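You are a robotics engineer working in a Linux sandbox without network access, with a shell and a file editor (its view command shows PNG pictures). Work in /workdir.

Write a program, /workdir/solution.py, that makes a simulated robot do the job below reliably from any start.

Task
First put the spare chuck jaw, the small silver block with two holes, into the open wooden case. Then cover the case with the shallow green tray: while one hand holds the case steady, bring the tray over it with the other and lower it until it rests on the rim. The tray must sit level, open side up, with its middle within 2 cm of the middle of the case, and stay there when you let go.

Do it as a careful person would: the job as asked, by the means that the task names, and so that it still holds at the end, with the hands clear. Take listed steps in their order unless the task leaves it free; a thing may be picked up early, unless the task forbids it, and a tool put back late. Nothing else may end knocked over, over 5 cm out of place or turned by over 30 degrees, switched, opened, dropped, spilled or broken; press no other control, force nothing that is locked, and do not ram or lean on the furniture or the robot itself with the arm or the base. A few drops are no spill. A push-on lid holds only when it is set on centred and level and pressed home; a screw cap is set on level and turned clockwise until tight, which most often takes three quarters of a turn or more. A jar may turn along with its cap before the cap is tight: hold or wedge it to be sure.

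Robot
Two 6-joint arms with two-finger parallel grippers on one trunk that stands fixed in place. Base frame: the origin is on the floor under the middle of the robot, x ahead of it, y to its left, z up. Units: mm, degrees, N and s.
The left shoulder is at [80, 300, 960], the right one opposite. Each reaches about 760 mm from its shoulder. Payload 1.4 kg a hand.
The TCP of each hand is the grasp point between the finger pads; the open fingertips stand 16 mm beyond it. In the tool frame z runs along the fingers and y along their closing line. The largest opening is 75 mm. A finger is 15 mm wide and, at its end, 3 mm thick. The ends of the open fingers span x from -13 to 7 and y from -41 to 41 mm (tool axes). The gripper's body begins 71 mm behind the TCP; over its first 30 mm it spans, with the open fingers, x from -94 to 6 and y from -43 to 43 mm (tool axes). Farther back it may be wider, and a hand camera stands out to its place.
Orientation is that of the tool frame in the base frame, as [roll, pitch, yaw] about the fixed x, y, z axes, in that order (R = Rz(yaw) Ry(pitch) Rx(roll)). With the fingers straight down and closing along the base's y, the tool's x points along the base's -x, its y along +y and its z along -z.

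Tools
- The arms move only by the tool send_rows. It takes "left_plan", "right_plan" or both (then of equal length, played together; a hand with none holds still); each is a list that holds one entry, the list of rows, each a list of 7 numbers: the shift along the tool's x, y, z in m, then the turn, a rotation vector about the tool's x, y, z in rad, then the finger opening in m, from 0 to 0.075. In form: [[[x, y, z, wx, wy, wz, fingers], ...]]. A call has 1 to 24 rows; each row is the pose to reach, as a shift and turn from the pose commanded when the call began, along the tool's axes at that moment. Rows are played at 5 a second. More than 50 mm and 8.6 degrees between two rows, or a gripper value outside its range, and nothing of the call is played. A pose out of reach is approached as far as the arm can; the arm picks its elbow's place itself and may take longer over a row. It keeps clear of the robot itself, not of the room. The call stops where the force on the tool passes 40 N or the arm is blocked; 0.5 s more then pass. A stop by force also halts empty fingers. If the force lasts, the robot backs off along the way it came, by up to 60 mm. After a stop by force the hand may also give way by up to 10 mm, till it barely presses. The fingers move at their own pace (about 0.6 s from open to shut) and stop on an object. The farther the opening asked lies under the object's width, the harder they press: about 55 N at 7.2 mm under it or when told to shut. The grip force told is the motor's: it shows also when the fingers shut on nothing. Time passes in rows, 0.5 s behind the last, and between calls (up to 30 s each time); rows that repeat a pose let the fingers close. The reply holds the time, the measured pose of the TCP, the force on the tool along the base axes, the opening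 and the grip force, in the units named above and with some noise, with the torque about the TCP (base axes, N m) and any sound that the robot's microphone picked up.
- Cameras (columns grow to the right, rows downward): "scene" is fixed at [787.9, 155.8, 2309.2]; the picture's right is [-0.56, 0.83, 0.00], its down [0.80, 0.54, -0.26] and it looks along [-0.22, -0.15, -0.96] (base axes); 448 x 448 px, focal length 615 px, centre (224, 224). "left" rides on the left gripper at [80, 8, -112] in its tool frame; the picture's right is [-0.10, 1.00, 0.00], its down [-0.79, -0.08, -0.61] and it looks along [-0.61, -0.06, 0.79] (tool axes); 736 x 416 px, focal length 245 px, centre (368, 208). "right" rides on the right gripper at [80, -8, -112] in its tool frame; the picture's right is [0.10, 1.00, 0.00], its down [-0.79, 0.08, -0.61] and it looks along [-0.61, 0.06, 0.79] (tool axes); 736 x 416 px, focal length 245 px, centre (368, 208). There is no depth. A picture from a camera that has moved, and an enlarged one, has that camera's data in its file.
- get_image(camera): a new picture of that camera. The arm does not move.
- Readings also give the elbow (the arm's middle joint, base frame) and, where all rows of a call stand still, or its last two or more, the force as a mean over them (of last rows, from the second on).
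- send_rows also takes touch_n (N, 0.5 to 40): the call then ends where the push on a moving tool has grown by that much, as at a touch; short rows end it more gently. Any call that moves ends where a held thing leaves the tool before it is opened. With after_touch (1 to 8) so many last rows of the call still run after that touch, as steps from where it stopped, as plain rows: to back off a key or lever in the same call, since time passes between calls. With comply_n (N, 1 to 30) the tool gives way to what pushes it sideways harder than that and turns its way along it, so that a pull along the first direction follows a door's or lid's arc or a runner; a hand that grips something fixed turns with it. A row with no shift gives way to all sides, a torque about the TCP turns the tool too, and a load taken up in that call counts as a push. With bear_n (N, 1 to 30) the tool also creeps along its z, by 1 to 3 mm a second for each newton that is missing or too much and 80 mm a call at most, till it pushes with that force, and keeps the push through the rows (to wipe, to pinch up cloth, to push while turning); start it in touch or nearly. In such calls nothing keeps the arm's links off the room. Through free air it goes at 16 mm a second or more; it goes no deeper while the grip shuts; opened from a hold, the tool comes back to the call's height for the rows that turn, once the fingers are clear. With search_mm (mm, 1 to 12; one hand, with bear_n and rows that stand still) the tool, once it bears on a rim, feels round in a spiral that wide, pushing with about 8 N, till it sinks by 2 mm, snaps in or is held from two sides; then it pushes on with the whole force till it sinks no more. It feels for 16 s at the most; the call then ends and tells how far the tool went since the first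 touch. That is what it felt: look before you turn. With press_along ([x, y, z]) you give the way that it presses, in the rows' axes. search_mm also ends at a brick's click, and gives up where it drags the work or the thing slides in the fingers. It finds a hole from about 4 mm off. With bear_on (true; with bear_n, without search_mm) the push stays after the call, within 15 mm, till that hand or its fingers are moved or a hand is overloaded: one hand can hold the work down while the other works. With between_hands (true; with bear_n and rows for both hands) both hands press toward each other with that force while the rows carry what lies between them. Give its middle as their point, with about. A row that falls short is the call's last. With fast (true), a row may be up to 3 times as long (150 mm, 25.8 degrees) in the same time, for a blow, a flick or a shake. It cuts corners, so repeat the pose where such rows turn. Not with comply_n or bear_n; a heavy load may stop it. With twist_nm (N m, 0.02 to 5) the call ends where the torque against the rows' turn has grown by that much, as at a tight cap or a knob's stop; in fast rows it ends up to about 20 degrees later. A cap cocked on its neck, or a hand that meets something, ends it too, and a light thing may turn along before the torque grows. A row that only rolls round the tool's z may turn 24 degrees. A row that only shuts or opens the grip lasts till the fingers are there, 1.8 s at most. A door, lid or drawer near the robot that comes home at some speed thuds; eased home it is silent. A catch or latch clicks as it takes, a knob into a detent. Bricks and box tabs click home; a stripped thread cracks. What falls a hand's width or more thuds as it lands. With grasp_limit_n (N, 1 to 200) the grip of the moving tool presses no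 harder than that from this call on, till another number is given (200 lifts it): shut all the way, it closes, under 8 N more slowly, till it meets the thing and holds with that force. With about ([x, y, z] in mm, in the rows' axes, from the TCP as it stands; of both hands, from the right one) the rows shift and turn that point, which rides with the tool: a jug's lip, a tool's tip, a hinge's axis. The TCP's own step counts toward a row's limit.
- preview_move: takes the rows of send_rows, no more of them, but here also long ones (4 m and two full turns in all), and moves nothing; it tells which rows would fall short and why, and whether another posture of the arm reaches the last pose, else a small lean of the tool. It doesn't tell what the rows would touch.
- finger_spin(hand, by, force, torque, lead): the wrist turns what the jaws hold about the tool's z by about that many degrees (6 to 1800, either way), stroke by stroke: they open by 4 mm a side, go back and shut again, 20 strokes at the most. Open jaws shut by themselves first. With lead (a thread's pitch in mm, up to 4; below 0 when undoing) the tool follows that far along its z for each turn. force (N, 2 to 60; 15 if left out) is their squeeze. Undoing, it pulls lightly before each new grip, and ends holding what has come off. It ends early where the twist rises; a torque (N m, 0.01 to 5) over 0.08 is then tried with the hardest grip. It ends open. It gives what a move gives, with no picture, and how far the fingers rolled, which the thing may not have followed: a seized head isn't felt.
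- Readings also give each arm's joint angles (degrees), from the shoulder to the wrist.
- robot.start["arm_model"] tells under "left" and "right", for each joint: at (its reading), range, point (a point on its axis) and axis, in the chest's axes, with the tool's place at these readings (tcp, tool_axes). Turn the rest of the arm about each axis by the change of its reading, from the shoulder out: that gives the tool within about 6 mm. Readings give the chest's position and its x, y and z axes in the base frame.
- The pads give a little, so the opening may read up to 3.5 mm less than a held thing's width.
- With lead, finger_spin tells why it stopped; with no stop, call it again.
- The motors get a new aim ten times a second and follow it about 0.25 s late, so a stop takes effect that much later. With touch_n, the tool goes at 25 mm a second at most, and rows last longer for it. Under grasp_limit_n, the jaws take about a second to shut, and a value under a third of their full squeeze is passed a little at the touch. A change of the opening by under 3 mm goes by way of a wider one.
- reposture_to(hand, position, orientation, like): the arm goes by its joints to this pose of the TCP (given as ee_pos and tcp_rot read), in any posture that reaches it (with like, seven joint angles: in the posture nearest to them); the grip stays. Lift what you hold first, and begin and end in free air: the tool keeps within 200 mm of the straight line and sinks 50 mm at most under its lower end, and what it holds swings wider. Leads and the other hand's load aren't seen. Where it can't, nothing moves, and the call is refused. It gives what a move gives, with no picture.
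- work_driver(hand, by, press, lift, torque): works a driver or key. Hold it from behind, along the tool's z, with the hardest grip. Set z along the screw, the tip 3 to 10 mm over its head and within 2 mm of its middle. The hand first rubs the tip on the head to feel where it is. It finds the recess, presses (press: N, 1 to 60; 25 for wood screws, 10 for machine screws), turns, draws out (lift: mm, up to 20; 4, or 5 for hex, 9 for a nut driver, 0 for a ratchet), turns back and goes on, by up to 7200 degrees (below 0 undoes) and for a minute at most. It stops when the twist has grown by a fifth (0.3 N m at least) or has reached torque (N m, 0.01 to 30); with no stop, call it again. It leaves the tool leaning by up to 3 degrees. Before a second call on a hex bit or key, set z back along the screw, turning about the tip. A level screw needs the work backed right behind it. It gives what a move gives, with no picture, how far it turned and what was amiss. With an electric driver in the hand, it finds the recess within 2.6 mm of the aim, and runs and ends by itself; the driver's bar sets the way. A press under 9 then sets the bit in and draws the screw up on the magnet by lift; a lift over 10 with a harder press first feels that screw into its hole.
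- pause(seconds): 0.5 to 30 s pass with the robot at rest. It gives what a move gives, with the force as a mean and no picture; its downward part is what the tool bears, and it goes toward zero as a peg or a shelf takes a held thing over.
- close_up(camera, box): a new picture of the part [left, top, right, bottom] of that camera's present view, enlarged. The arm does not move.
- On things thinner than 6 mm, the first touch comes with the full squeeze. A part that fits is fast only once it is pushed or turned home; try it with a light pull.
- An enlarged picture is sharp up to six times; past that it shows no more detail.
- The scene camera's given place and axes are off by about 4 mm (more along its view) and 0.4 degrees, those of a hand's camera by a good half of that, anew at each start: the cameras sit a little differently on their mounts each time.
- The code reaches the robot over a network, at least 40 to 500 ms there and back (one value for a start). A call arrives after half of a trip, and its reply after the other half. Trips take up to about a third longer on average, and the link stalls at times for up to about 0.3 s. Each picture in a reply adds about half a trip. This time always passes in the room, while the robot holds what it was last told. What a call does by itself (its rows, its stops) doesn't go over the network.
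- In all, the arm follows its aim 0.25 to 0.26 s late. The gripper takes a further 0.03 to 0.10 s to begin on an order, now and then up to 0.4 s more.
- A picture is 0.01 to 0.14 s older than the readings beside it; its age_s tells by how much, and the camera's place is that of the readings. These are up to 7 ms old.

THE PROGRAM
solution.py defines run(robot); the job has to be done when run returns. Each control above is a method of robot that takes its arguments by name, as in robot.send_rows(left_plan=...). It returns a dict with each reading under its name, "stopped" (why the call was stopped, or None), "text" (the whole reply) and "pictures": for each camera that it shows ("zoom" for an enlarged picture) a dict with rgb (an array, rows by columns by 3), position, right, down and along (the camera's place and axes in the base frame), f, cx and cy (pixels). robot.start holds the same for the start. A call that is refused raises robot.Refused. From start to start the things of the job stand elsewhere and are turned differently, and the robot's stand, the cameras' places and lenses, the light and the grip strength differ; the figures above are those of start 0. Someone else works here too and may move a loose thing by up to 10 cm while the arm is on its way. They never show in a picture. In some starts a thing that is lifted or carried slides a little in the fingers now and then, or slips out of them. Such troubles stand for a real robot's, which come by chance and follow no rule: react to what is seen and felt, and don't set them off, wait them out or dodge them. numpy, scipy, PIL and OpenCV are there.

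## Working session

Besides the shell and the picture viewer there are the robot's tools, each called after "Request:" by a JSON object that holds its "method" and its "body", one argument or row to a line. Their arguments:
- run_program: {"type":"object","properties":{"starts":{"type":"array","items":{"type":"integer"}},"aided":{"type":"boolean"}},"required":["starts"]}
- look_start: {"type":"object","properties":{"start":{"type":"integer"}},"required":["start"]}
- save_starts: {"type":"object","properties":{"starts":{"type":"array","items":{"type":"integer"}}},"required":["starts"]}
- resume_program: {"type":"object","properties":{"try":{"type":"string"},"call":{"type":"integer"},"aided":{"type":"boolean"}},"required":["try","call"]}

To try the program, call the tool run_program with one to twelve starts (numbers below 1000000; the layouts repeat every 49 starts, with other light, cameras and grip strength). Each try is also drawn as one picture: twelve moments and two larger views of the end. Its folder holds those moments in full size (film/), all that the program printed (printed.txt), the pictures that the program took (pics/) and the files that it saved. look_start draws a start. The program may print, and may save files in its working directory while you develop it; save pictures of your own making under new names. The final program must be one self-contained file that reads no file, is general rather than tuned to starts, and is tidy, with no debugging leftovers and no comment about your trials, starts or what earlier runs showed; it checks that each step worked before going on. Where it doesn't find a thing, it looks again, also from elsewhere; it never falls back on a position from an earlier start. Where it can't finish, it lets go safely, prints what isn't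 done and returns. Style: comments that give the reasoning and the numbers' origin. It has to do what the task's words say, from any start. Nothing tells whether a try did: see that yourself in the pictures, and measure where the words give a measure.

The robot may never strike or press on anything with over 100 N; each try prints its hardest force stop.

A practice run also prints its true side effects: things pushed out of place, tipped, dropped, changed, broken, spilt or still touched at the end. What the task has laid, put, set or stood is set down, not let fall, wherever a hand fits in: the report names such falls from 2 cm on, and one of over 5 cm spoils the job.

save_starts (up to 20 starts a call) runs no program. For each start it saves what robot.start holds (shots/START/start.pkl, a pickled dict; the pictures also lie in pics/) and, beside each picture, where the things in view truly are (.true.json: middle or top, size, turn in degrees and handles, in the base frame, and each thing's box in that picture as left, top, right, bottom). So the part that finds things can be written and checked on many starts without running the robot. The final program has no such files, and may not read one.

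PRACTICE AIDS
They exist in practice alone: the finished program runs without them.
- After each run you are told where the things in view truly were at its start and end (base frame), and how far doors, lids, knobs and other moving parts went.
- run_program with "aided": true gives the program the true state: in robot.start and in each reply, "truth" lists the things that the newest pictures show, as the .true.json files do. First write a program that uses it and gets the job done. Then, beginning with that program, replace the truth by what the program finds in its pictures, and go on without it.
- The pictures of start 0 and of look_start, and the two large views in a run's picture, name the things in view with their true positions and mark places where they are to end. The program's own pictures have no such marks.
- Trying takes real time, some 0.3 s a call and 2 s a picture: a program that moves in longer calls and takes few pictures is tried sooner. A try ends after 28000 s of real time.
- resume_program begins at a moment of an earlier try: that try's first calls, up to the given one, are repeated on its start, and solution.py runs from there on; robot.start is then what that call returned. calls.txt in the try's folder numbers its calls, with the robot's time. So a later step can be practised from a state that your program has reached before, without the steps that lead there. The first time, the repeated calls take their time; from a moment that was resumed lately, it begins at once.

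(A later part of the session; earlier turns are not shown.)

```bash
cd /workdir && grep -v '^    t' runs/014_start31/log.txt | grep -v 'prepare v[0-9]* *\(left\|right\)\? *$' | grep -v 'check\|search_box\|accept\|cross' | cut -c1-170
```

```text
  fit_from_afar find_tray tray share 1.00 seen 928 diff [-0.1  0.7  0. ]
  search_jaw [78. 32. 40.] True 0.81 [ 448. -274.  800.] 5; 0.20 [734. 214. 800.] 95; 0.11 [686.  60. 800.] 145 cpu 1.4
  search_jaw [78. 32. 40.] True 0.86 [ 449. -275.  800.] 5
  survey case [552. -99. 800.] 21 | tray [576. 248. 800.] 89 | jaw [ 449. -275.  800.] 5 in False cpu 2.1
  plan_jaw 0.97 right lean 28 skew [0. 0.] x 0 op 58.0 spot None cpu 1.6
  fit_outline case share 0.99 seen 700 diff [ 6.3  7.9  8.   3.1 -0.3 -1.6] tilt 3.1
  overlap sight case 0.96
  learn right [-4.  -1.7 -4.8 -2.9  0.2  1.6]
  plan_jaw 0.97 right lean 28 skew [0. 0.] x 0 op 58.0 spot None cpu 1.6
  fit_jaw 0.54 diff [-0.9  4.9 -0.2 11. ]
  learn right [-5.3 -3.5 -3.8 -2.5  0.9  2.2]
  plan_jaw_place 0.97 [ 538. -104.  810.] 21
  prepare v09  truth [548.0, -105.0, 959.0] yaw 23.0 tilt 1 | est [ 538. -107.  960.] yaw 21 tilt 0.9
  prepare v10 right truth [548.0, -105.0, 959.0] yaw 23.0 tilt 1 | est [ 538. -107.  960.] yaw 21 tilt 0.9
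  fit_outline case share 0.91 seen 368 diff [ 3.   1.7  1.   0.3 -0.6 -0.2] tilt 0.6
  overlap sight case 0.95
  learn right [-5.1 -2.9 -5.8 -2.5  0.6  2.3]
  set_down 9.4
  fit_from_afar find_tray tray share 1.00 seen 928 diff [-0.1  0.7  0. ]
  foreign_area 2839
  survey case [553. -99. 800.] 21 | tray [576. 248. 800.] 89 in True
  plan_tray_move 1.02 lean -0 at [ 0.  82.5] goal [496. 248. 800.] 119 hold False
  plan_cover 1.02 lean -0 at [ 0.  82.5] goal [496. 248. 800.] 119 hold False
  fit_outline tray share 0.95 seen 572 diff [ 2.9  7.7 -9.6  3.6  0.9 -0.5] tilt 3.7
  overlap sight tray 0.94
  learn left [-6.8  1.6  5.4 -3.1 -0.6  0.8]
  fit_outline tray share 1.00 seen 476 diff [ 3.8  1.1 -2.2  0.3  0.3 -0.8] tilt 0.5
  overlap sight tray 0.99
  learn left [-10.8   0.2   2.7  -2.9  -0.2   2.3]
  prepare v18 left truth [571.0, 256.0, 838.0] yaw -90.0 tilt 4 | est [563. 250. 838.] yaw 89 tilt 4.0
  fit_outline tray share 1.00 seen 220 diff [ 3.1  0.   0.7  0.2 -0.5  0. ] tilt 3.6
  prepare v19  truth [475.0, 258.0, 949.0] yaw -60.0 tilt 1 | est [473. 255. 949.] yaw 119 tilt 0.2
  set_down -0.5
  fit_from_afar find_case case share 1.00 seen 928 diff [-0.2 -0.3 -0. ]
  fit_from_afar find_tray tray share 1.00 seen 928 diff [-0.   0.6  0.1]
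  survey case [552. -99. 800.] 21 | tray [494. 249. 800.] 119 in True
  plan_cover 0.86 lean 42 at [ 50.  -82.5] goal [552. -99. 898.] 165 hold True
  fit_outline case share 1.00 seen 756 diff [ 5.9  9.3  5.6  0.7 -0.4  0.6] tilt 0.8
  overlap sight case 0.94
  learn left [-11.7  -4.4  -1.4  -3.2   1.7  -0.5]
  fit_outline tray share 1.00 seen 636 diff [-0.1 -1.3 -2.1 -0.2  0.3  0.1] tilt 0.4
  overlap sight tray 0.98
  learn left [-8.6 -0.8  6.4 -2.9 -0.9  1.2]
  plan_cover 0.86 lean 42 at [ 50.  -82.5] goal [552. -99. 898.] 165 hold True
  fit_outline case share 0.97 seen 776 diff [ 1.4 -0.4 -1.   0.5 -0.   0. ] tilt 0.5
  overlap sight case 0.95
  learn right [-4.5 -1.6 -4.3 -3.1  0.4  1.3]
  fit_outline tray share 0.99 seen 664 diff [ 1.2  1.3  1.3  0.2 -0.   0.1] tilt 0.2
  overlap sight tray 0.98
  learn left [-9.1  0.1  6.1 -2.9 -1.   1.2]
  prepare v32 left truth [494.0, 256.0, 824.0] yaw -60.0 tilt 1 | est [488. 252. 843.] yaw 120 tilt 2.9
  fit_outline tray share 0.96 seen 356 diff [  3.8   2.2 -12.1   1.5  -7.   -0.4] tilt 4.9
  prepare v33 left truth [554.0, -74.0, 939.0] yaw -14.0 tilt 6 | est [546. -74. 945.] yaw 164 tilt 3.2
  fit_outline tray share 1.00 seen 312 diff [-1.5 -2.3  0.2 -2.6  0.9  0.2] tilt 3.8
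  prepare v34  truth [554.0, -74.0, 939.0] yaw -14.0 tilt 6 | est [545. -75. 945.] yaw 165 tilt 3.8
  fit_from_afar tray_error tray share 1.00 seen 736 diff [ 0.5 -0.7  0.4]
  set_down 11.6
  prepare v35 left truth [558.0, -90.0, 924.0] yaw -14.0 tilt 3 | est [549. -92. 935.] yaw 165 tilt 1.4
  fit_outline tray share 0.93 seen 276 diff [-0.4 -0.  -3.5  0.6 -1.1 -0. ] tilt 1.4
  prepare v36  truth [558.0, -90.0, 924.0] yaw -14.0 tilt 3 | est [548. -92. 931.] yaw 165 tilt 1.4
  fit_from_afar tray_error tray share 1.00 seen 676 diff [0.3 0.2 0.5]
  fit_from_afar find_case case share 1.00 seen 336 diff [ 0.3 -0.6  0.2]
  fit_from_afar find_tray tray share 1.00 seen 928 diff [ 0.2 -0.2 -0.1]
  survey case [ 553. -100.  800.] 21 | tray [547. -94. 898.] 165 in True cpu 1.0
Done: the jaw is in the case and the tray rests on the rim, 8 mm from the middle.
```

Request:
{"method": "run_program", "body": {
  "starts": [34,36,58,15,16,17,18,19,20,22,24,25],
  "aided": true
}}

```text
start 34: the program ran to its end; ended at 269 s after 191 calls; force stops 0; side effects: none; picture: runs/015_start34/film.png
truly, at the start (base frame, mm): soft chuck jaw middle [624.0, -67.0, 820.0], turned 84.0 degrees; small wooden case middle [485.0, 108.0, 849.0], turned 171.0 degrees; finished parts tray middle [424.0, 484.0, 822.0], turned -90.0 degrees; deburrer switch middle [648.0, -190.0, 842.0], turned to -40.0 degrees (shut -40.0, open 40.0); gauge slide middle [688.0, 105.0, 845.0], slid to 0.0 (shut 0.0, open 56.0); deburring cone middle [740.0, -190.0, 918.0], turned to 0.0 degrees (shut 0.0, open 360.0); parts scale tare button middle [664.0, 555.0, 819.0], slid to -0.0 (shut 0.0, open 2.0)
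truly, at the end (base frame, mm): soft chuck jaw middle [467.0, 111.0, 830.0], turned -9.0 degrees; small wooden case middle [486.0, 109.0, 849.0], turned 171.0 degrees; finished parts tray middle [488.0, 107.0, 920.0], turned 135.0 degrees; deburrer switch middle [648.0, -190.0, 842.0], turned to -40.0 degrees (shut -40.0, open 40.0); home key middle [305.0, -709.0, 1073.0], slid to -0.0 (shut 0.0, open 3.0); chip conveyor key middle [328.0, -709.0, 1073.0], slid to -0.0 (shut 0.0, open 3.0); lamp key middle [351.0, -709.0, 1073.0], slid to -0.0 (shut 0.0, open 3.0); coolant key middle [373.0, -709.0, 1073.0], slid to -0.0 (shut 0.0, open 3.0); door key middle [396.0, -709.0, 1073.0], slid to -0.0 (shut 0.0, open 3.0); chuck key middle [419.0, -709.0, 1073.0], slid to -0.0 (shut 0.0, open 3.0); panel key on its tie wire middle [310.0, -718.0, 1119.0], turned to 0.0 degrees (shut 0.0, open 6.0); drives on key middle [458.0, -711.0, 1065.0], slid to -0.0 (shut 0.0, open 3.0)
truly, parts that move: deburrer switch turns from -40 (shut) to 40 (open) degrees: -40 at the start, -40 to -40 on the way, -40 at the end; gauge slide slides from 0 (shut) to 56 (open) mm: 0 at the start, 0 to 0 on the way, 0 at the end; deburring cone turns from 0 (shut) to 360 (open) degrees: 0 at the start, 0 to 0 on the way, 0 at the end; parts scale tare button slides from 0 (shut) to 2 (open) mm: -0 at the start, -0 to -0 on the way, -0 at the end; chip conveyor key slides from 0 (shut) to 3 (open) mm: -0 at the start, -0 to -0 on the way, -0 at the end; lamp key slides from 0 (shut) to 3 (open) mm: -0 at the start, -0 to -0 on the way, -0 at the end; coolant key slides from 0 (shut) to 3 (open) mm: -0 at the start, -0 to -0 on the way, -0 at the end; door key slides from 0 (shut) to 3 (open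) mm: -0 at the start, -0 to -0 on the way, -0 at the end
Setback: what the left hand carried has slipped out.
Done: the jaw is in the case and the tray rests on the rim, 3 mm from the middle.

start 36: the program ran to its end; ended at 584 s after 379 calls; force stops 6, the hardest at 40 N; side effects: none; picture: runs/015_start36/film.png
truly, at the start (base frame, mm): soft chuck jaw middle [428.0, 11.0, 820.0], turned 13.0 degrees; small wooden case middle [540.0, 152.0, 849.0], turned -180.0 degrees; finished parts tray middle [537.0, 531.0, 822.0], turned -90.0 degrees; deburrer switch middle [648.0, -190.0, 842.0], turned to -40.0 degrees (shut -40.0, open 40.0); gauge slide middle [688.0, 105.0, 845.0], slid to 0.0 (shut 0.0, open 56.0); deburring cone middle [740.0, -190.0, 918.0], turned to 0.0 degrees (shut 0.0, open 360.0); parts scale tare button middle [664.0, 555.0, 819.0], slid to -0.0 (shut 0.0, open 2.0); sponge middle [830.0, 192.0, 816.0]
truly, at the end (base frame, mm): soft chuck jaw middle [543.0, 153.0, 830.0], turned -1.0 degrees; small wooden case middle [536.0, 158.0, 849.0], turned 178.0 degrees; finished parts tray middle [537.0, 156.0, 920.0], turned 150.0 degrees; deburrer switch middle [648.0, -190.0, 842.0], turned to -40.0 degrees (shut -40.0, open 40.0)
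truly, parts that move: deburrer switch turns from -40 (shut) to 40 (open) degrees: -40 at the start, -40 to -40 on the way, -40 at the end; gauge slide slides from 0 (shut) to 56 (open) mm: 0 at the start, 0 to 0 on the way, 0 at the end; deburring cone turns from 0 (shut) to 360 (open) degrees: 0 at the start, 0 to 0 on the way, 0 at the end; parts scale tare button slides from 0 (shut) to 2 (open) mm: -0 at the start, -0 to -0 on the way, -0 at the end; press ram slides from 0 (shut) to 40 (open) mm: -0 at the start, -0 to -0 on the way, -0 at the end; press lever turns from 0 (shut) to 70 (open) degrees: -0 at the start, -0 to -0 on the way, -0 at the end; chuck key slides from 0 (shut) to 3 (open) mm: -0 at the start, -0 to -0 on the way, -0 at the end; drives on key slides from 0 (shut) to 3 (open) mm: -0 at the start, -0 to -0 on the way, -0 at the end
Setback: the left hand was stopped (stopped in row 2 (left hand): the force on the tool passed its limit at 40
Setback: the left hand was stopped (stopped in row 2 (left hand): the force on the tool passed its limit at 40
Setback: the tray has been moved.
Setback: the left hand was stopped (stopped in row 3 (left hand): the force on the tool passed its limit at 40
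Setback: the left hand was stopped (stopped in row 4 (left hand): the force on the tool passed its limit at 40
Setback: the left hand could not lower the tray to the bench.
Setback: the left hand could not lower the tray to the bench.
Setback: the left hand could not lower the tray to the bench.
Setback: the left hand could not lower the tray to the bench.
Setback: the left hand could not lower the tray to the bench.
Setback: the left hand could not lower the tray to the bench.
Setback: the left hand could not lower the tray to the bench.
Done: the jaw is in the case and the tray rests on the rim, 0 mm from the middle.

start 58: the program ran to its end; ended at 158 s after 108 calls; force stops 0; side effects: none; picture: runs/015_start58/film.png
truly, at the start (base frame, mm): soft chuck jaw middle [507.0, -85.0, 820.0], turned 79.0 degrees; small wooden case middle [376.0, 103.0, 849.0], turned 13.0 degrees; finished parts tray middle [355.0, 490.0, 822.0], turned -90.0 degrees; deburrer switch middle [548.0, -140.0, 842.0], turned to -40.0 degrees (shut -40.0, open 40.0); gauge slide middle [588.0, 155.0, 845.0], slid to 0.0 (shut 0.0, open 56.0); deburring cone middle [640.0, -140.0, 918.0], turned to 0.0 degrees (shut 0.0, open 360.0); parts scale tare button middle [564.0, 605.0, 819.0], slid to -0.0 (shut 0.0, open 2.0); sponge middle [730.0, 185.0, 816.0]; chip brush middle [745.0, 430.0, 808.0], turned -92.0 degrees; parts scale middle [650.0, 660.0, 809.0], turned -90.0 degrees
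truly, at the end (base frame, mm): small wooden case middle [376.0, 104.0, 849.0], turned 13.0 degrees; finished parts tray middle [375.0, 106.0, 920.0], turned 162.0 degrees; door key middle [296.0, -659.0, 1073.0], slid to -0.0 (shut 0.0, open 3.0); coolant key middle [273.0, -659.0, 1073.0], slid to -0.0 (shut 0.0, open 3.0); chuck key middle [319.0, -659.0, 1073.0], slid to -0.0 (shut 0.0, open 3.0); drives on key middle [358.0, -661.0, 1065.0], slid to -0.0 (shut 0.0, open 3.0); way oil key middle [374.0, -680.0, 1176.0], slid to -0.0 (shut 0.0, open 3.0); deburrer switch middle [548.0, -140.0, 842.0], turned to -40.0 degrees (shut -40.0, open 40.0); deburring cone middle [640.0, -140.0, 918.0], turned to 0.0 degrees (shut 0.0, open 360.0)
truly, parts that move: deburrer switch turns from -40 (shut) to 40 (open) degrees: -40 at the start, -40 to -40 on the way, -40 at the end; gauge slide slides from 0 (shut) to 56 (open) mm: 0 at the start, 0 to 0 on the way, 0 at the end; deburring cone turns from 0 (shut) to 360 (open) degrees: 0 at the start, 0 to 0 on the way, 0 at the end; parts scale tare button slides from 0 (shut) to 2 (open) mm: -0 at the start, -0 to -0 on the way, -0 at the end; coolant key slides from 0 (shut) to 3 (open) mm: -0 at the start, -0 to -0 on the way, -0 at the end; lamp key slides from 0 (shut) to 3 (open) mm: -0 at the start, -0 to -0 on the way, -0 at the end; door key slides from 0 (shut) to 3 (open) mm: -0 at the start, -0 to -0 on the way, -0 at the end; chuck key slides from 0 (shut) to 3 (open) mm: -0 at the start, -0 to -0 on the way, -0 at the end
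Done: the jaw is in the case and the tray rests on the rim, 3 mm from the middle.

start 15: the program ran to its end; ended at 156 s after 105 calls; force stops 0; side effects: none; picture: runs/015_start15/film.png
truly, at the start (base frame, mm): soft chuck jaw middle [593.0, -209.0, 820.0], turned 15.0 degrees; small wooden case middle [450.0, -41.0, 849.0], turned -179.0 degrees; finished parts tray middle [436.0, 282.0, 822.0], turned -90.0 degrees; deburrer switch middle [648.0, -240.0, 842.0], turned to -40.0 degrees (shut -40.0, open 40.0); parts scale tare button middle [664.0, 505.0, 819.0], slid to -0.0 (shut 0.0, open 2.0); deburring cone middle [740.0, -240.0, 918.0], turned to 0.0 degrees (shut 0.0, open 360.0); gauge slide middle [688.0, 55.0, 845.0], slid to 0.0 (shut 0.0, open 56.0); parts scale middle [750.0, 560.0, 809.0], turned -90.0 degrees
truly, at the end (base frame, mm): small wooden case middle [450.0, -40.0, 849.0], turned -179.0 degrees; finished parts tray middle [455.0, -38.0, 920.0], turned -35.0 degrees; feed dial middle [252.0, -752.0, 1065.0], turned to 60.0 degrees (shut -60.0, open 60.0); mode switch middle [197.0, -754.0, 1065.0], turned to 40.0 degrees (shut -40.0, open 40.0); home key middle [305.0, -759.0, 1073.0], slid to -0.0 (shut 0.0, open 3.0); panel key on its tie wire middle [310.0, -768.0, 1119.0], turned to 0.0 degrees (shut 0.0, open 6.0); coolant key middle [373.0, -759.0, 1073.0], slid to -0.0 (shut 0.0, open 3.0); reset key middle [240.0, -777.0, 1166.0], slid to -0.0 (shut 0.0, open 3.0); cycle stop key middle [206.0, -777.0, 1166.0], slid to -0.0 (shut 0.0, open 3.0); spindle jog key middle [272.0, -777.0, 1166.0], slid to -0.0 (shut 0.0, open 3.0); door key middle [396.0, -759.0, 1073.0], slid to -0.0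 (shut 0.0, open 3.0); cycle start key middle [172.0, -777.0, 1166.0], slid to -0.0 (shut 0.0, open 3.0); counter zero key middle [304.0, -777.0, 1166.0], slid to -0.0 (shut 0.0, open 3.0); chuck key middle [419.0, -759.0, 1073.0], slid to -0.0 (shut 0.0, open 3.0); drives on key middle [458.0, -761.0, 1065.0], slid to -0.0 (shut 0.0, open 3.0); way oil key middle [474.0, -780.0, 1176.0], slid to -0.0 (shut 0.0, open 3.0)
truly, parts that move: deburrer switch turns from -40 (shut) to 40 (open) degrees: -40 at the start, -40 to -40 on the way, -40 at the end; parts scale tare button slides from 0 (shut) to 2 (open) mm: -0 at the start, -0 to -0 on the way, -0 at the end; deburring cone turns from 0 (shut) to 360 (open) degrees: 0 at the start, 0 to 0 on the way, 0 at the end; gauge slide slides from 0 (shut) to 56 (open) mm: 0 at the start, 0 to 0 on the way, 0 at the end; feed dial turns from -60 (shut) to 60 (open) degrees: 60 at the start, 60 to 60 on the way, 60 at the end; panel key on its tie wire turns from 0 (shut) to 6 (open) degrees: 0 at the start, 0 to 0 on the way, 0 at the end; counter zero key slides from 0 (shut) to 3 (open) mm: -0 at the start, -0 to -0 on the way, -0 at the end; home key slides from 0 (shut) to 3 (open) mm: -0 at the start, -0 to -0 on the way, -0 at the end
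Done: the jaw is in the case and the tray rests on the rim, 4 mm from the middle.

start 16: the program ran to its end; ended at 202 s after 109 calls; force stops 0; side effects: none; picture: runs/015_start16/film.png
truly, at the start (base frame, mm): soft chuck jaw middle [359.0, -72.0, 820.0], turned -61.0 degrees; small wooden case middle [375.0, 133.0, 849.0], turned 109.0 degrees; finished parts tray middle [337.0, 483.0, 822.0], turned -90.0 degrees; deburrer switch middle [548.0, -140.0, 842.0], turned to -40.0 degrees (shut -40.0, open 40.0); deburring cone middle [640.0, -140.0, 918.0], turned to 0.0 degrees (shut 0.0, open 360.0); gauge slide middle [588.0, 155.0, 845.0], slid to 0.0 (shut 0.0, open 56.0); parts scale tare button middle [564.0, 605.0, 819.0], slid to -0.0 (shut 0.0, open 2.0); sponge middle [730.0, 206.0, 816.0]
truly, at the end (base frame, mm): small wooden case middle [375.0, 133.0, 849.0], turned 109.0 degrees; finished parts tray middle [377.0, 130.0, 920.0], turned 145.0 degrees; door key middle [296.0, -659.0, 1073.0], slid to -0.0 (shut 0.0, open 3.0); chuck key middle [319.0, -659.0, 1073.0], slid to -0.0 (shut 0.0, open 3.0); drives on key middle [358.0, -661.0, 1065.0], slid to -0.0 (shut 0.0, open 3.0); way oil key middle [374.0, -680.0, 1176.0], slid to -0.0 (shut 0.0, open 3.0); deburrer switch middle [548.0, -140.0, 842.0], turned to -40.0 degrees (shut -40.0, open 40.0); deburring cone middle [640.0, -140.0, 918.0], turned to 0.0 degrees (shut 0.0, open 360.0)
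truly, parts that move: deburrer switch turns from -40 (shut) to 40 (open) degrees: -40 at the start, -40 to -40 on the way, -40 at the end; deburring cone turns from 0 (shut) to 360 (open) degrees: 0 at the start, 0 to 0 on the way, 0 at the end; gauge slide slides from 0 (shut) to 56 (open) mm: 0 at the start, 0 to 0 on the way, 0 at the end; parts scale tare button slides from 0 (shut) to 2 (open) mm: -0 at the start, -0 to -0 on the way, -0 at the end; coolant key slides from 0 (shut) to 3 (open) mm: -0 at the start, -0 to -0 on the way, -0 at the end; lamp key slides from 0 (shut) to 3 (open) mm: -0 at the start, -0 to -0 on the way, -0 at the end; chip conveyor key slides from 0 (shut) to 3 (open) mm: -0 at the start, -0 to -0 on the way, -0 at the end; home key slides from 0 (shut) to 3 (open) mm: -0 at the start, -0 to -0 on the way, -0 at the end
Done: the jaw is in the case and the tray rests on the rim, 3 mm from the middle.

start 17: the program ran to its end; ended at 164 s after 105 calls; force stops 0; side effects: none; picture: runs/015_start17/film.png
truly, at the start (base frame, mm): soft chuck jaw middle [419.0, -221.0, 820.0], turned -147.0 degrees; small wooden case middle [439.0, 25.0, 849.0], turned 6.0 degrees; finished parts tray middle [399.0, 479.0, 822.0], turned -90.0 degrees; deburrer switch middle [548.0, -190.0, 842.0], turned to -40.0 degrees (shut -40.0, open 40.0); deburring cone middle [640.0, -190.0, 918.0], turned to 0.0 degrees (shut 0.0, open 360.0); gauge slide middle [588.0, 105.0, 845.0], slid to 0.0 (shut 0.0, open 56.0); parts scale tare button middle [564.0, 555.0, 819.0], slid to -0.0 (shut 0.0, open 2.0); chip brush middle [745.0, 380.0, 808.0], turned -92.0 degrees; sponge middle [730.0, 89.0, 816.0]; parts scale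 middle [650.0, 610.0, 809.0], turned -90.0 degrees
truly, at the end (base frame, mm): soft chuck jaw middle [425.0, 29.0, 830.0], turned -173.0 degrees; small wooden case middle [439.0, 26.0, 849.0], turned 6.0 degrees; finished parts tray middle [442.0, 26.0, 920.0], turned 152.0 degrees; deburrer switch middle [548.0, -190.0, 842.0], turned to -40.0 degrees (shut -40.0, open 40.0); deburring cone middle [640.0, -190.0, 918.0], turned to 0.0 degrees (shut 0.0, open 360.0)
truly, parts that move: deburrer switch turns from -40 (shut) to 40 (open) degrees: -40 at the start, -40 to -40 on the way, -40 at the end; deburring cone turns from 0 (shut) to 360 (open) degrees: 0 at the start, 0 to 0 on the way, 0 at the end; gauge slide slides from 0 (shut) to 56 (open) mm: 0 at the start, 0 to 0 on the way, 0 at the end; parts scale tare button slides from 0 (shut) to 2 (open) mm: -0 at the start, -0 to -0 on the way, -0 at the end; press ram slides from 0 (shut) to 40 (open) mm: -0 at the start, -0 to -0 on the way, -0 at the end
Done: the jaw is in the case and the tray rests on the rim, 3 mm from the middle.

start 18: the program ran to its end; ended at 198 s after 117 calls; force stops 0; side effects: none; picture: runs/015_start18/film.png
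truly, at the start (base frame, mm): soft chuck jaw middle [539.0, -132.0, 820.0], turned -11.0 degrees; small wooden case middle [464.0, 92.0, 849.0], turned -100.0 degrees; finished parts tray middle [483.0, 533.0, 822.0], turned -90.0 degrees; deburrer switch middle [598.0, -240.0, 842.0], turned to -40.0 degrees (shut -40.0, open 40.0); deburring cone middle [690.0, -240.0, 918.0], turned to 0.0 degrees (shut 0.0, open 360.0); parts scale tare button middle [614.0, 505.0, 819.0], slid to -0.0 (shut 0.0, open 2.0); gauge slide middle [638.0, 55.0, 845.0], slid to 0.0 (shut 0.0, open 56.0); parts scale middle [700.0, 560.0, 809.0], turned -90.0 degrees; chip brush middle [795.0, 330.0, 808.0], turned -92.0 degrees; sponge middle [780.0, 149.0, 816.0]
truly, at the end (base frame, mm): small wooden case middle [465.0, 92.0, 849.0], turned -100.0 degrees; finished parts tray middle [461.0, 92.0, 920.0], turned -135.0 degrees; coolant key middle [323.0, -759.0, 1073.0], slid to -0.0 (shut 0.0, open 3.0); door key middle [346.0, -759.0, 1073.0], slid to -0.0 (shut 0.0, open 3.0); chuck key middle [369.0, -759.0, 1073.0], slid to -0.0 (shut 0.0, open 3.0); deburrer switch middle [598.0, -240.0, 842.0], turned to -40.0 degrees (shut -40.0, open 40.0); drives on key middle [408.0, -761.0, 1065.0], slid to -0.0 (shut 0.0, open 3.0); way oil key middle [424.0, -780.0, 1176.0], slid to -0.0 (shut 0.0, open 3.0); deburring cone middle [690.0, -240.0, 918.0], turned to 0.0 degrees (shut 0.0, open 360.0)
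truly, parts that move: deburrer switch turns from -40 (shut) to 40 (open) degrees: -40 at the start, -40 to -40 on the way, -40 at the end; deburring cone turns from 0 (shut) to 360 (open) degrees: 0 at the start, 0 to 0 on the way, 0 at the end; parts scale tare button slides from 0 (shut) to 2 (open) mm: -0 at the start, -0 to -0 on the way, -0 at the end; gauge slide slides from 0 (shut) to 56 (open) mm: 0 at the start, 0 to 0 on the way, 0 at the end; coolant key slides from 0 (shut) to 3 (open) mm: -0 at the start, -0 to -0 on the way, -0 at the end; door key slides from 0 (shut) to 3 (open) mm: -0 at the start, -0 to -0 on the way, -0 at the end; chuck key slides from 0 (shut) to 3 (open) mm: -0 at the start, -0 to -0 on the way, -0 at the end; drives on key slides from 0 (shut) to 3 (open) mm: -0 at the start, -0 to -0 on the way, -0 at the end
Setback: the right hand does not see the jaw where it was.
Done: the jaw is in the case and the tray rests on the rim, 5 mm from the middle.

start 19: the program ran to its end; ended at 202 s after 120 calls; force stops 0; side effects: none; picture: runs/015_start19/film.png
truly, at the start (base frame, mm): soft chuck jaw middle [546.0, -124.0, 820.0], turned -150.0 degrees; small wooden case middle [434.0, 102.0, 849.0], turned -68.0 degrees; finished parts tray middle [415.0, 429.0, 822.0], turned -90.0 degrees; deburrer switch middle [598.0, -140.0, 842.0], turned to -40.0 degrees (shut -40.0, open 40.0); gauge slide middle [638.0, 155.0, 845.0], slid to 0.0 (shut 0.0, open 56.0); deburring cone middle [690.0, -140.0, 918.0], turned to 0.0 degrees (shut 0.0, open 360.0); parts scale tare button middle [614.0, 605.0, 819.0], slid to -0.0 (shut 0.0, open 2.0); sponge middle [780.0, 169.0, 816.0]; chip brush middle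 [795.0, 430.0, 808.0], turned -92.0 degrees
truly, at the end (base frame, mm): small wooden case middle [434.0, 103.0, 849.0], turned -68.0 degrees; finished parts tray middle [436.0, 106.0, 920.0], turned -35.0 degrees; lamp key middle [301.0, -659.0, 1073.0], slid to -0.0 (shut 0.0, open 3.0); chip conveyor key middle [278.0, -659.0, 1073.0], slid to -0.0 (shut 0.0, open 3.0); coolant key middle [323.0, -659.0, 1073.0], slid to -0.0 (shut 0.0, open 3.0); door key middle [346.0, -659.0, 1073.0], slid to -0.0 (shut 0.0, open 3.0); chuck key middle [369.0, -659.0, 1073.0], slid to -0.0 (shut 0.0, open 3.0); drives on key middle [408.0, -661.0, 1065.0], slid to -0.0 (shut 0.0, open 3.0); way oil key middle [424.0, -680.0, 1176.0], slid to -0.0 (shut 0.0, open 3.0); deburrer switch middle [598.0, -140.0, 842.0], turned to -40.0 degrees (shut -40.0, open 40.0)
truly, parts that move: deburrer switch turns from -40 (shut) to 40 (open) degrees: -40 at the start, -40 to -40 on the way, -40 at the end; gauge slide slides from 0 (shut) to 56 (open) mm: 0 at the start, 0 to 0 on the way, 0 at the end; deburring cone turns from 0 (shut) to 360 (open) degrees: 0 at the start, 0 to 0 on the way, 0 at the end; parts scale tare button slides from 0 (shut) to 2 (open) mm: -0 at the start, -0 to -0 on the way, -0 at the end; door key slides from 0 (shut) to 3 (open) mm: -0 at the start, -0 to -0 on the way, -0 at the end; chuck key slides from 0 (shut) to 3 (open) mm: -0 at the start, -0 to -0 on the way, -0 at the end; feed dial turns from -60 (shut) to 60 (open) degrees: 60 at the start, 60 to 60 on the way, 60 at the end; panel key on its tie wire turns from 0 (shut) to 6 (open) degrees: 0 at the start, 0 to 0 on the way, 0 at the end
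Setback: the right hand does not see the jaw where it was.
Done: the jaw is in the case and the tray rests on the rim, 3 mm from the middle.

start 20: the program ran to its end; ended at 250 s after 158 calls; force stops 0; side effects: none; picture: runs/015_start20/film.png
truly, at the start (base frame, mm): soft chuck jaw middle [349.0, -152.0, 820.0], turned 142.0 degrees; small wooden case middle [397.0, 104.0, 849.0], turned -42.0 degrees; finished parts tray middle [421.0, 494.0, 822.0], turned -90.0 degrees; deburrer switch middle [548.0, -190.0, 842.0], turned to -40.0 degrees (shut -40.0, open 40.0); deburring cone middle [640.0, -190.0, 918.0], turned to 0.0 degrees (shut 0.0, open 360.0); gauge slide middle [588.0, 105.0, 845.0], slid to 0.0 (shut 0.0, open 56.0); parts scale tare button middle [564.0, 555.0, 819.0], slid to -0.0 (shut 0.0, open 2.0); chip brush middle [745.0, 380.0, 808.0], turned -92.0 degrees; sponge middle [730.0, 110.0, 816.0]; parts scale middle [650.0, 610.0, 809.0], turned -90.0 degrees
truly, at the end (base frame, mm): small wooden case middle [397.0, 104.0, 849.0], turned -42.0 degrees; finished parts tray middle [399.0, 102.0, 920.0], turned 86.0 degrees; chuck key middle [319.0, -709.0, 1073.0], slid to -0.0 (shut 0.0, open 3.0); drives on key middle [358.0, -711.0, 1065.0], slid to -0.0 (shut 0.0, open 3.0); deburrer switch middle [548.0, -190.0, 842.0], turned to -40.0 degrees (shut -40.0, open 40.0); way oil key middle [374.0, -730.0, 1176.0], slid to -0.0 (shut 0.0, open 3.0); deburring cone middle [640.0, -190.0, 918.0], turned to 0.0 degrees (shut 0.0, open 360.0)
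truly, parts that move: deburrer switch turns from -40 (shut) to 40 (open) degrees: -40 at the start, -40 to -40 on the way, -40 at the end; deburring cone turns from 0 (shut) to 360 (open) degrees: 0 at the start, 0 to 0 on the way, 0 at the end; gauge slide slides from 0 (shut) to 56 (open) mm: 0 at the start, 0 to 0 on the way, 0 at the end; parts scale tare button slides from 0 (shut) to 2 (open) mm: -0 at the start, -0 to -0 on the way, -0 at the end; chip conveyor key slides from 0 (shut) to 3 (open) mm: -0 at the start, -0 to -0 on the way, -0 at the end; home key slides from 0 (shut) to 3 (open) mm: -0 at the start, -0 to -0 on the way, -0 at the end; door key slides from 0 (shut) to 3 (open) mm: -0 at the start, -0 to -0 on the way, -0 at the end; chuck key slides from 0 (shut) to 3 (open) mm: -0 at the start, -0 to -0 on the way, -0 at the end
Setback: what the left hand carried has slipped out.
Done: the jaw is in the case and the tray rests on the rim, 2 mm from the middle.

start 22: the program ran to its end; ended at 173 s after 104 calls; force stops 0; side effects: none; picture: runs/015_start22/film.png
truly, at the start (base frame, mm): soft chuck jaw middle [531.0, -276.0, 820.0], turned 53.0 degrees; small wooden case middle [473.0, -75.0, 849.0], turned 12.0 degrees; finished parts tray middle [446.0, 287.0, 822.0], turned -90.0 degrees; deburrer switch middle [598.0, -190.0, 842.0], turned to -40.0 degrees (shut -40.0, open 40.0); gauge slide middle [638.0, 105.0, 845.0], slid to 0.0 (shut 0.0, open 56.0); deburring cone middle [690.0, -190.0, 918.0], turned to 0.0 degrees (shut 0.0, open 360.0); parts scale tare button middle [614.0, 555.0, 819.0], slid to -0.0 (shut 0.0, open 2.0); chip brush middle [795.0, 380.0, 808.0], turned -92.0 degrees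; parts scale middle [700.0, 610.0, 809.0], turned -90.0 degrees
truly, at the end (base frame, mm): small wooden case middle [473.0, -75.0, 849.0], turned 12.0 degrees; finished parts tray middle [477.0, -72.0, 920.0], turned -19.0 degrees; feed dial middle [202.0, -703.0, 1065.0], turned to 60.0 degrees (shut -60.0, open 60.0); home key middle [255.0, -709.0, 1073.0], slid to -0.0 (shut 0.0, open 3.0); chip conveyor key middle [278.0, -709.0, 1073.0], slid to -0.0 (shut 0.0, open 3.0); lamp key middle [301.0, -709.0, 1073.0], slid to -0.0 (shut 0.0, open 3.0); mode switch middle [147.0, -704.0, 1065.0], turned to 40.0 degrees (shut -40.0, open 40.0); panel key on its tie wire middle [260.0, -718.0, 1119.0], turned to 0.0 degrees (shut 0.0, open 6.0); spindle jog key middle [222.0, -727.0, 1166.0], slid to -0.0 (shut 0.0, open 3.0); counter zero key middle [254.0, -727.0, 1166.0], slid to -0.0 (shut 0.0, open 3.0); reset key middle [190.0, -727.0, 1166.0], slid to -0.0 (shut 0.0, open 3.0); cycle stop key middle [156.0, -727.0, 1166.0], slid to -0.0 (shut 0.0, open 3.0); parts scale tare button middle [614.0, 555.0, 819.0], slid to -0.0 (shut 0.0, open 2.0)
truly, parts that move: deburrer switch turns from -40 (shut) to 40 (open) degrees: -40 at the start, -40 to -40 on the way, -40 at the end; gauge slide slides from 0 (shut) to 56 (open) mm: 0 at the start, 0 to 0 on the way, 0 at the end; deburring cone turns from 0 (shut) to 360 (open) degrees: 0 at the start, 0 to 0 on the way, 0 at the end; parts scale tare button slides from 0 (shut) to 2 (open) mm: -0 at the start, -0 to -0 on the way, -0 at the end; chip conveyor key slides from 0 (shut) to 3 (open) mm: -0 at the start, -0 to -0 on the way, -0 at the end; lamp key slides from 0 (shut) to 3 (open) mm: -0 at the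 start, -0 to -0 on the way, -0 at the end; mode switch turns from -40 (shut) to 40 (open) degrees: 40 at the start, 40 to 40 on the way, 40 at the end; coolant key slides from 0 (shut) to 3 (open) mm: -0 at the start, -0 to -0 on the way, -0 at the end
Done: the jaw is in the case and the tray rests on the rim, 4 mm from the middle.

start 24: the program ran to its end; ended at 348 s after 236 calls; force stops 0; side effects: none; picture: runs/015_start24/film.png
truly, at the start (base frame, mm): soft chuck jaw middle [506.0, -286.0, 820.0], turned 42.0 degrees; small wooden case middle [398.0, -111.0, 849.0], turned -173.0 degrees; finished parts tray middle [350.0, 239.0, 822.0], turned -90.0 degrees; gauge slide middle [588.0, 105.0, 845.0], slid to 0.0 (shut 0.0, open 56.0); parts scale tare button middle [564.0, 555.0, 819.0], slid to -0.0 (shut 0.0, open 2.0); chip brush middle [745.0, 380.0, 808.0], turned -92.0 degrees; parts scale middle [650.0, 610.0, 809.0], turned -90.0 degrees
truly, at the end (base frame, mm): small wooden case middle [408.0, -133.0, 849.0], turned -178.0 degrees; finished parts tray middle [412.0, -127.0, 920.0], turned -29.0 degrees; chip conveyor key middle [228.0, -709.0, 1073.0], slid to -0.0 (shut 0.0, open 3.0); lamp key middle [251.0, -709.0, 1073.0], slid to -0.0 (shut 0.0, open 3.0); home key middle [205.0, -709.0, 1073.0], slid to -0.0 (shut 0.0, open 3.0); coolant key middle [273.0, -709.0, 1073.0], slid to -0.0 (shut 0.0, open 3.0); feed dial middle [152.0, -703.0, 1065.0], turned to 60.0 degrees (shut -60.0, open 60.0); panel key on its tie wire middle [210.0, -718.0, 1119.0], turned to 0.0 degrees (shut 0.0, open 6.0); mode switch middle [97.0, -704.0, 1065.0], turned to 40.0 degrees (shut -40.0, open 40.0); counter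 zero key middle [204.0, -727.0, 1166.0], slid to -0.0 (shut 0.0, open 3.0); spindle jog key middle [172.0, -727.0, 1166.0], slid to -0.0 (shut 0.0, open 3.0); reset key middle [140.0, -727.0, 1166.0], slid to -0.0 (shut 0.0, open 3.0)
truly, parts that move: gauge slide slides from 0 (shut) to 56 (open) mm: 0 at the start, 0 to 4.8 on the way, 4.8 at the end; parts scale tare button slides from 0 (shut) to 2 (open) mm: -0 at the start, -0 to -0 on the way, -0 at the end; deburrer switch turns from -40 (shut) to 40 (open) degrees: -40 at the start, -40 to -40 on the way, -40 at the end; deburring cone turns from 0 (shut) to 360 (open) degrees: 0 at the start, 0 to 0 on the way, 0 at the end; chip conveyor key slides from 0 (shut) to 3 (open) mm: -0 at the start, -0 to -0 on the way, -0 at the end; feed dial turns from -60 (shut) to 60 (open) degrees: 60 at the start, 60 to 60 on the way, 60 at the end; door key slides from 0 (shut) to 3 (open) mm: -0 at the start, -0 to -0 on the way, -0 at the end; chuck key slides from 0 (shut) to 3 (open) mm: -0 at the start, -0 to -0 on the way, -0 at the end
Setback: the right hand does not see the jaw where it was.
Setback: the tray has slid in the fingers.
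Setback: what the left hand carried has slipped out.
Setback: the tray was not found.
Setback: the tray was not found.
Setback: the tray was not found.
Setback: the tray was not found.
Setback: the tray was not found.
Setback: the tray was not found.
Setback: the tray was not found.
Setback: the tray was not found.
Done: the jaw is in the case and the tray rests on the rim, 6 mm from the middle.

start 25: the program ran to its end; ended at 236 s after 136 calls; force stops 0; side effects: none; picture: runs/015_start25/film.png
truly, at the start (base frame, mm): soft chuck jaw middle [525.0, -195.0, 820.0], turned 28.0 degrees; small wooden case middle [456.0, 90.0, 849.0], turned -180.0 degrees; finished parts tray middle [404.0, 432.0, 822.0], turned -90.0 degrees; deburrer switch middle [598.0, -140.0, 842.0], turned to -40.0 degrees (shut -40.0, open 40.0); gauge slide middle [638.0, 155.0, 845.0], slid to 0.0 (shut 0.0, open 56.0); deburring cone middle [690.0, -140.0, 918.0], turned to 0.0 degrees (shut 0.0, open 360.0); parts scale tare button middle [614.0, 605.0, 819.0], slid to -0.0 (shut 0.0, open 2.0); sponge middle [780.0, 160.0, 816.0]; chip brush middle [795.0, 430.0, 808.0], turned -92.0 degrees
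truly, at the end (base frame, mm): soft chuck jaw middle [443.0, 77.0, 826.0], turned 0.0 degrees; small wooden case middle [456.0, 91.0, 849.0], turned -180.0 degrees; finished parts tray middle [460.0, 87.0, 920.0], turned 146.0 degrees; deburrer switch middle [598.0, -140.0, 842.0], turned to -40.0 degrees (shut -40.0, open 40.0); deburring cone middle [690.0, -140.0, 918.0], turned to 0.0 degrees (shut 0.0, open 360.0)
truly, parts that move: deburrer switch turns from -40 (shut) to 40 (open) degrees: -40 at the start, -40 to -40 on the way, -40 at the end; gauge slide slides from 0 (shut) to 56 (open) mm: 0 at the start, 0 to 0 on the way, 0 at the end; deburring cone turns from 0 (shut) to 360 (open) degrees: 0 at the start, 0 to 0 on the way, 0 at the end; parts scale tare button slides from 0 (shut) to 2 (open) mm: -0 at the start, -0 to -0 on the way, -0 at the end; door key slides from 0 (shut) to 3 (open) mm: -0 at the start, -0 to -0 on the way, -0 at the end; chuck key slides from 0 (shut) to 3 (open) mm: -0 at the start, -0 to -0 on the way, -0 at the end; feed dial turns from -60 (shut) to 60 (open) degrees: 60 at the start, 60 to 60 on the way, 60 at the end; drives on key slides from 0 (shut) to 3 (open) mm: -0 at the start, -0 to -0 on the way, -0 at the end
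Setback: what the right hand carried has slipped out.
Done: the jaw is in the case and the tray rests on the rim, 3 mm from the middle.
```

```bash
cd /workdir; cat > lg.sh <<'EOF'
#!/bin/bash
# lg.sh run [m]: the log without routine lines (m: with moves)
f=/workdir/runs/$1/log.txt
if [ "$2" = m ]; then cat $f; else grep -v '^    t' $f; fi | grep -v 'prepare v[0-9]* *\(left\|right\)\? *$' | grep -v 'afar check\|overlap check\|search_box\|accept\|overlap sight\|find_tray\|find_case' | cut -c1-${W:-165}
EOF
chmod +x lg.sh; ./lg.sh 015_start36 m | grep -n "" | awk -F: '$1>0' | grep -n -B7 -A1 "Setback: the left hand was stopped" | cut -d: -f2- | cut -c1-175 | sed 's/^[0-9]*-//' | head -60
```

```text
    t144.1 l n32  at [614. 245. 973.] err [-12. -11. -21.  -3.   4.  -1.] F [-2. -0. -4.] w 2.6  
  cross left slack 2
  prepare v25 left truth [539.0, 186.0, 933.0] yaw 140.0 tilt 4 | est [561. 180. 965.] yaw -39 tilt 5.3
  fit_outline tray share 0.92 seen 220 diff [-0.6  1.8  0.7 -0.6  0.2 -1.2] tilt 4.8
  prepare v26  truth [537.0, 185.0, 932.0] yaw 139.0 tilt 4 | est [560. 182. 965.] yaw -40 tilt 4.8
  fit_from_afar tray_error tray share 0.64 seen 344 diff [-30.8   9.3   1.3]
    t146.0 l n4  at [599. 236. 928.] err [ 22. -26.  12.  -0.  -4.   1.] F [ 3. -1. -2.] w 2.6 (left hand): the force on the tool passed its limit at 40 N (the readi
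107:Setback: the left hand was stopped (stopped in row 2 (left hand): the force on the tool passed its limit at 40 N (the readings are from after the stop); the commande
    t147.7 l n4 T at [606. 236. 934.] err [-1. -7.  1. -2.  0.  0.] F [7. 0. 1.] w 2.6  
    t149.2 l n4 T at [612. 225. 953.] err [ -3.  -1. -14.   0.   2.  -0.] F [-10.   1.  -4.] w 2.6  
    t150.3 l n2  at [603. 224. 928.] err [ 18. -14.  24.   0.  -3.   0.] F [ 3.  0. -3.] w 2.6 (left hand): the force on the tool passed its limit at 40 N (the readi
111:Setback: the left hand was stopped (stopped in row 2 (left hand): the force on the tool passed its limit at 40 N (the readings are from after the stop); the commande
    t151.5 r n1  at [464.  63. 899.] err [-0. -0.  0. -0. -0.  0.] F [-0. -0. -1.] w 24.0  
-
    t304.4 l n35  at [641. 325. 992.] err [ -18. -110.  -35.   -3.    7.  -35.] F [-4.  0. -2.] w 2.2  ["left hand out of reach, approached as far as the arm can: ro
  cross left slack -27
  prepare v54 left truth [593.0, 247.0, 921.0] yaw 160.0 tilt 1 | est [611. 245. 976.] yaw -20 tilt 7.1
  fit_outline tray share 0.81 seen 236 diff [  1.1   4.1 -10.2   4.8  -2.4  -0.4] tilt 12.2
  prepare v55  truth [594.0, 248.0, 924.0] yaw 160.0 tilt 1 | est [611. 247. 966.] yaw -21 tilt 12.2
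  fit_from_afar tray_error tray share 0.56 seen 284 diff [-19.7   7.    1.9]
    t306.4 l n10  at [624. 314. 954.] err [ -14. -109.   -7.   -7.    3.  -31.] F [-9. -1. -4.] w 2.2 (left hand): the force on the tool passed its limit at 40 N (th
225:Setback: the left hand was stopped (stopped in row 3 (left hand): the force on the tool passed its limit at 40 N (the readings are from after the stop); the commande
    t307.8 l n6 T at [620. 313. 948.] err [  2. -12.   7.  -2.  -0.  -7.] F [11.  2.  2.] w 2.2 (left hand): the force on the tool passed its limit at 40 N (the read
    t309.4 l n5 T at [623. 315. 955.] err [ -1. -14.  -0.  -1.   1.  -6.] F [-12.  -2.  -4.] w 2.2 (left hand): the force on the tool passed its limit at 40 N (the r
    t310.8 l n5 T at [615. 314. 942.] err [  7. -11.  13.  -1.  -1.  -5.] F [5. 1. 1.] w 2.2 (left hand): the force on the tool changed by as much as was asked; the 
    t312.6 l n8  at [617. 301. 954.] err [ -8. -97.   5.  -5.   3. -23.] F [-10.  -1.  -5.] w 2.2 (left hand): the force on the tool passed its limit at 40 N (the re
230:Setback: the left hand was stopped (stopped in row 4 (left hand): the force on the tool passed its limit at 40 N (the readings are from after the stop); the commande
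    t313.8 r n1  at [437.  92. 897.] err [-0.  0. -0. -0. -0. -0.] F [-0. -1.  0.] w 24.0  
```

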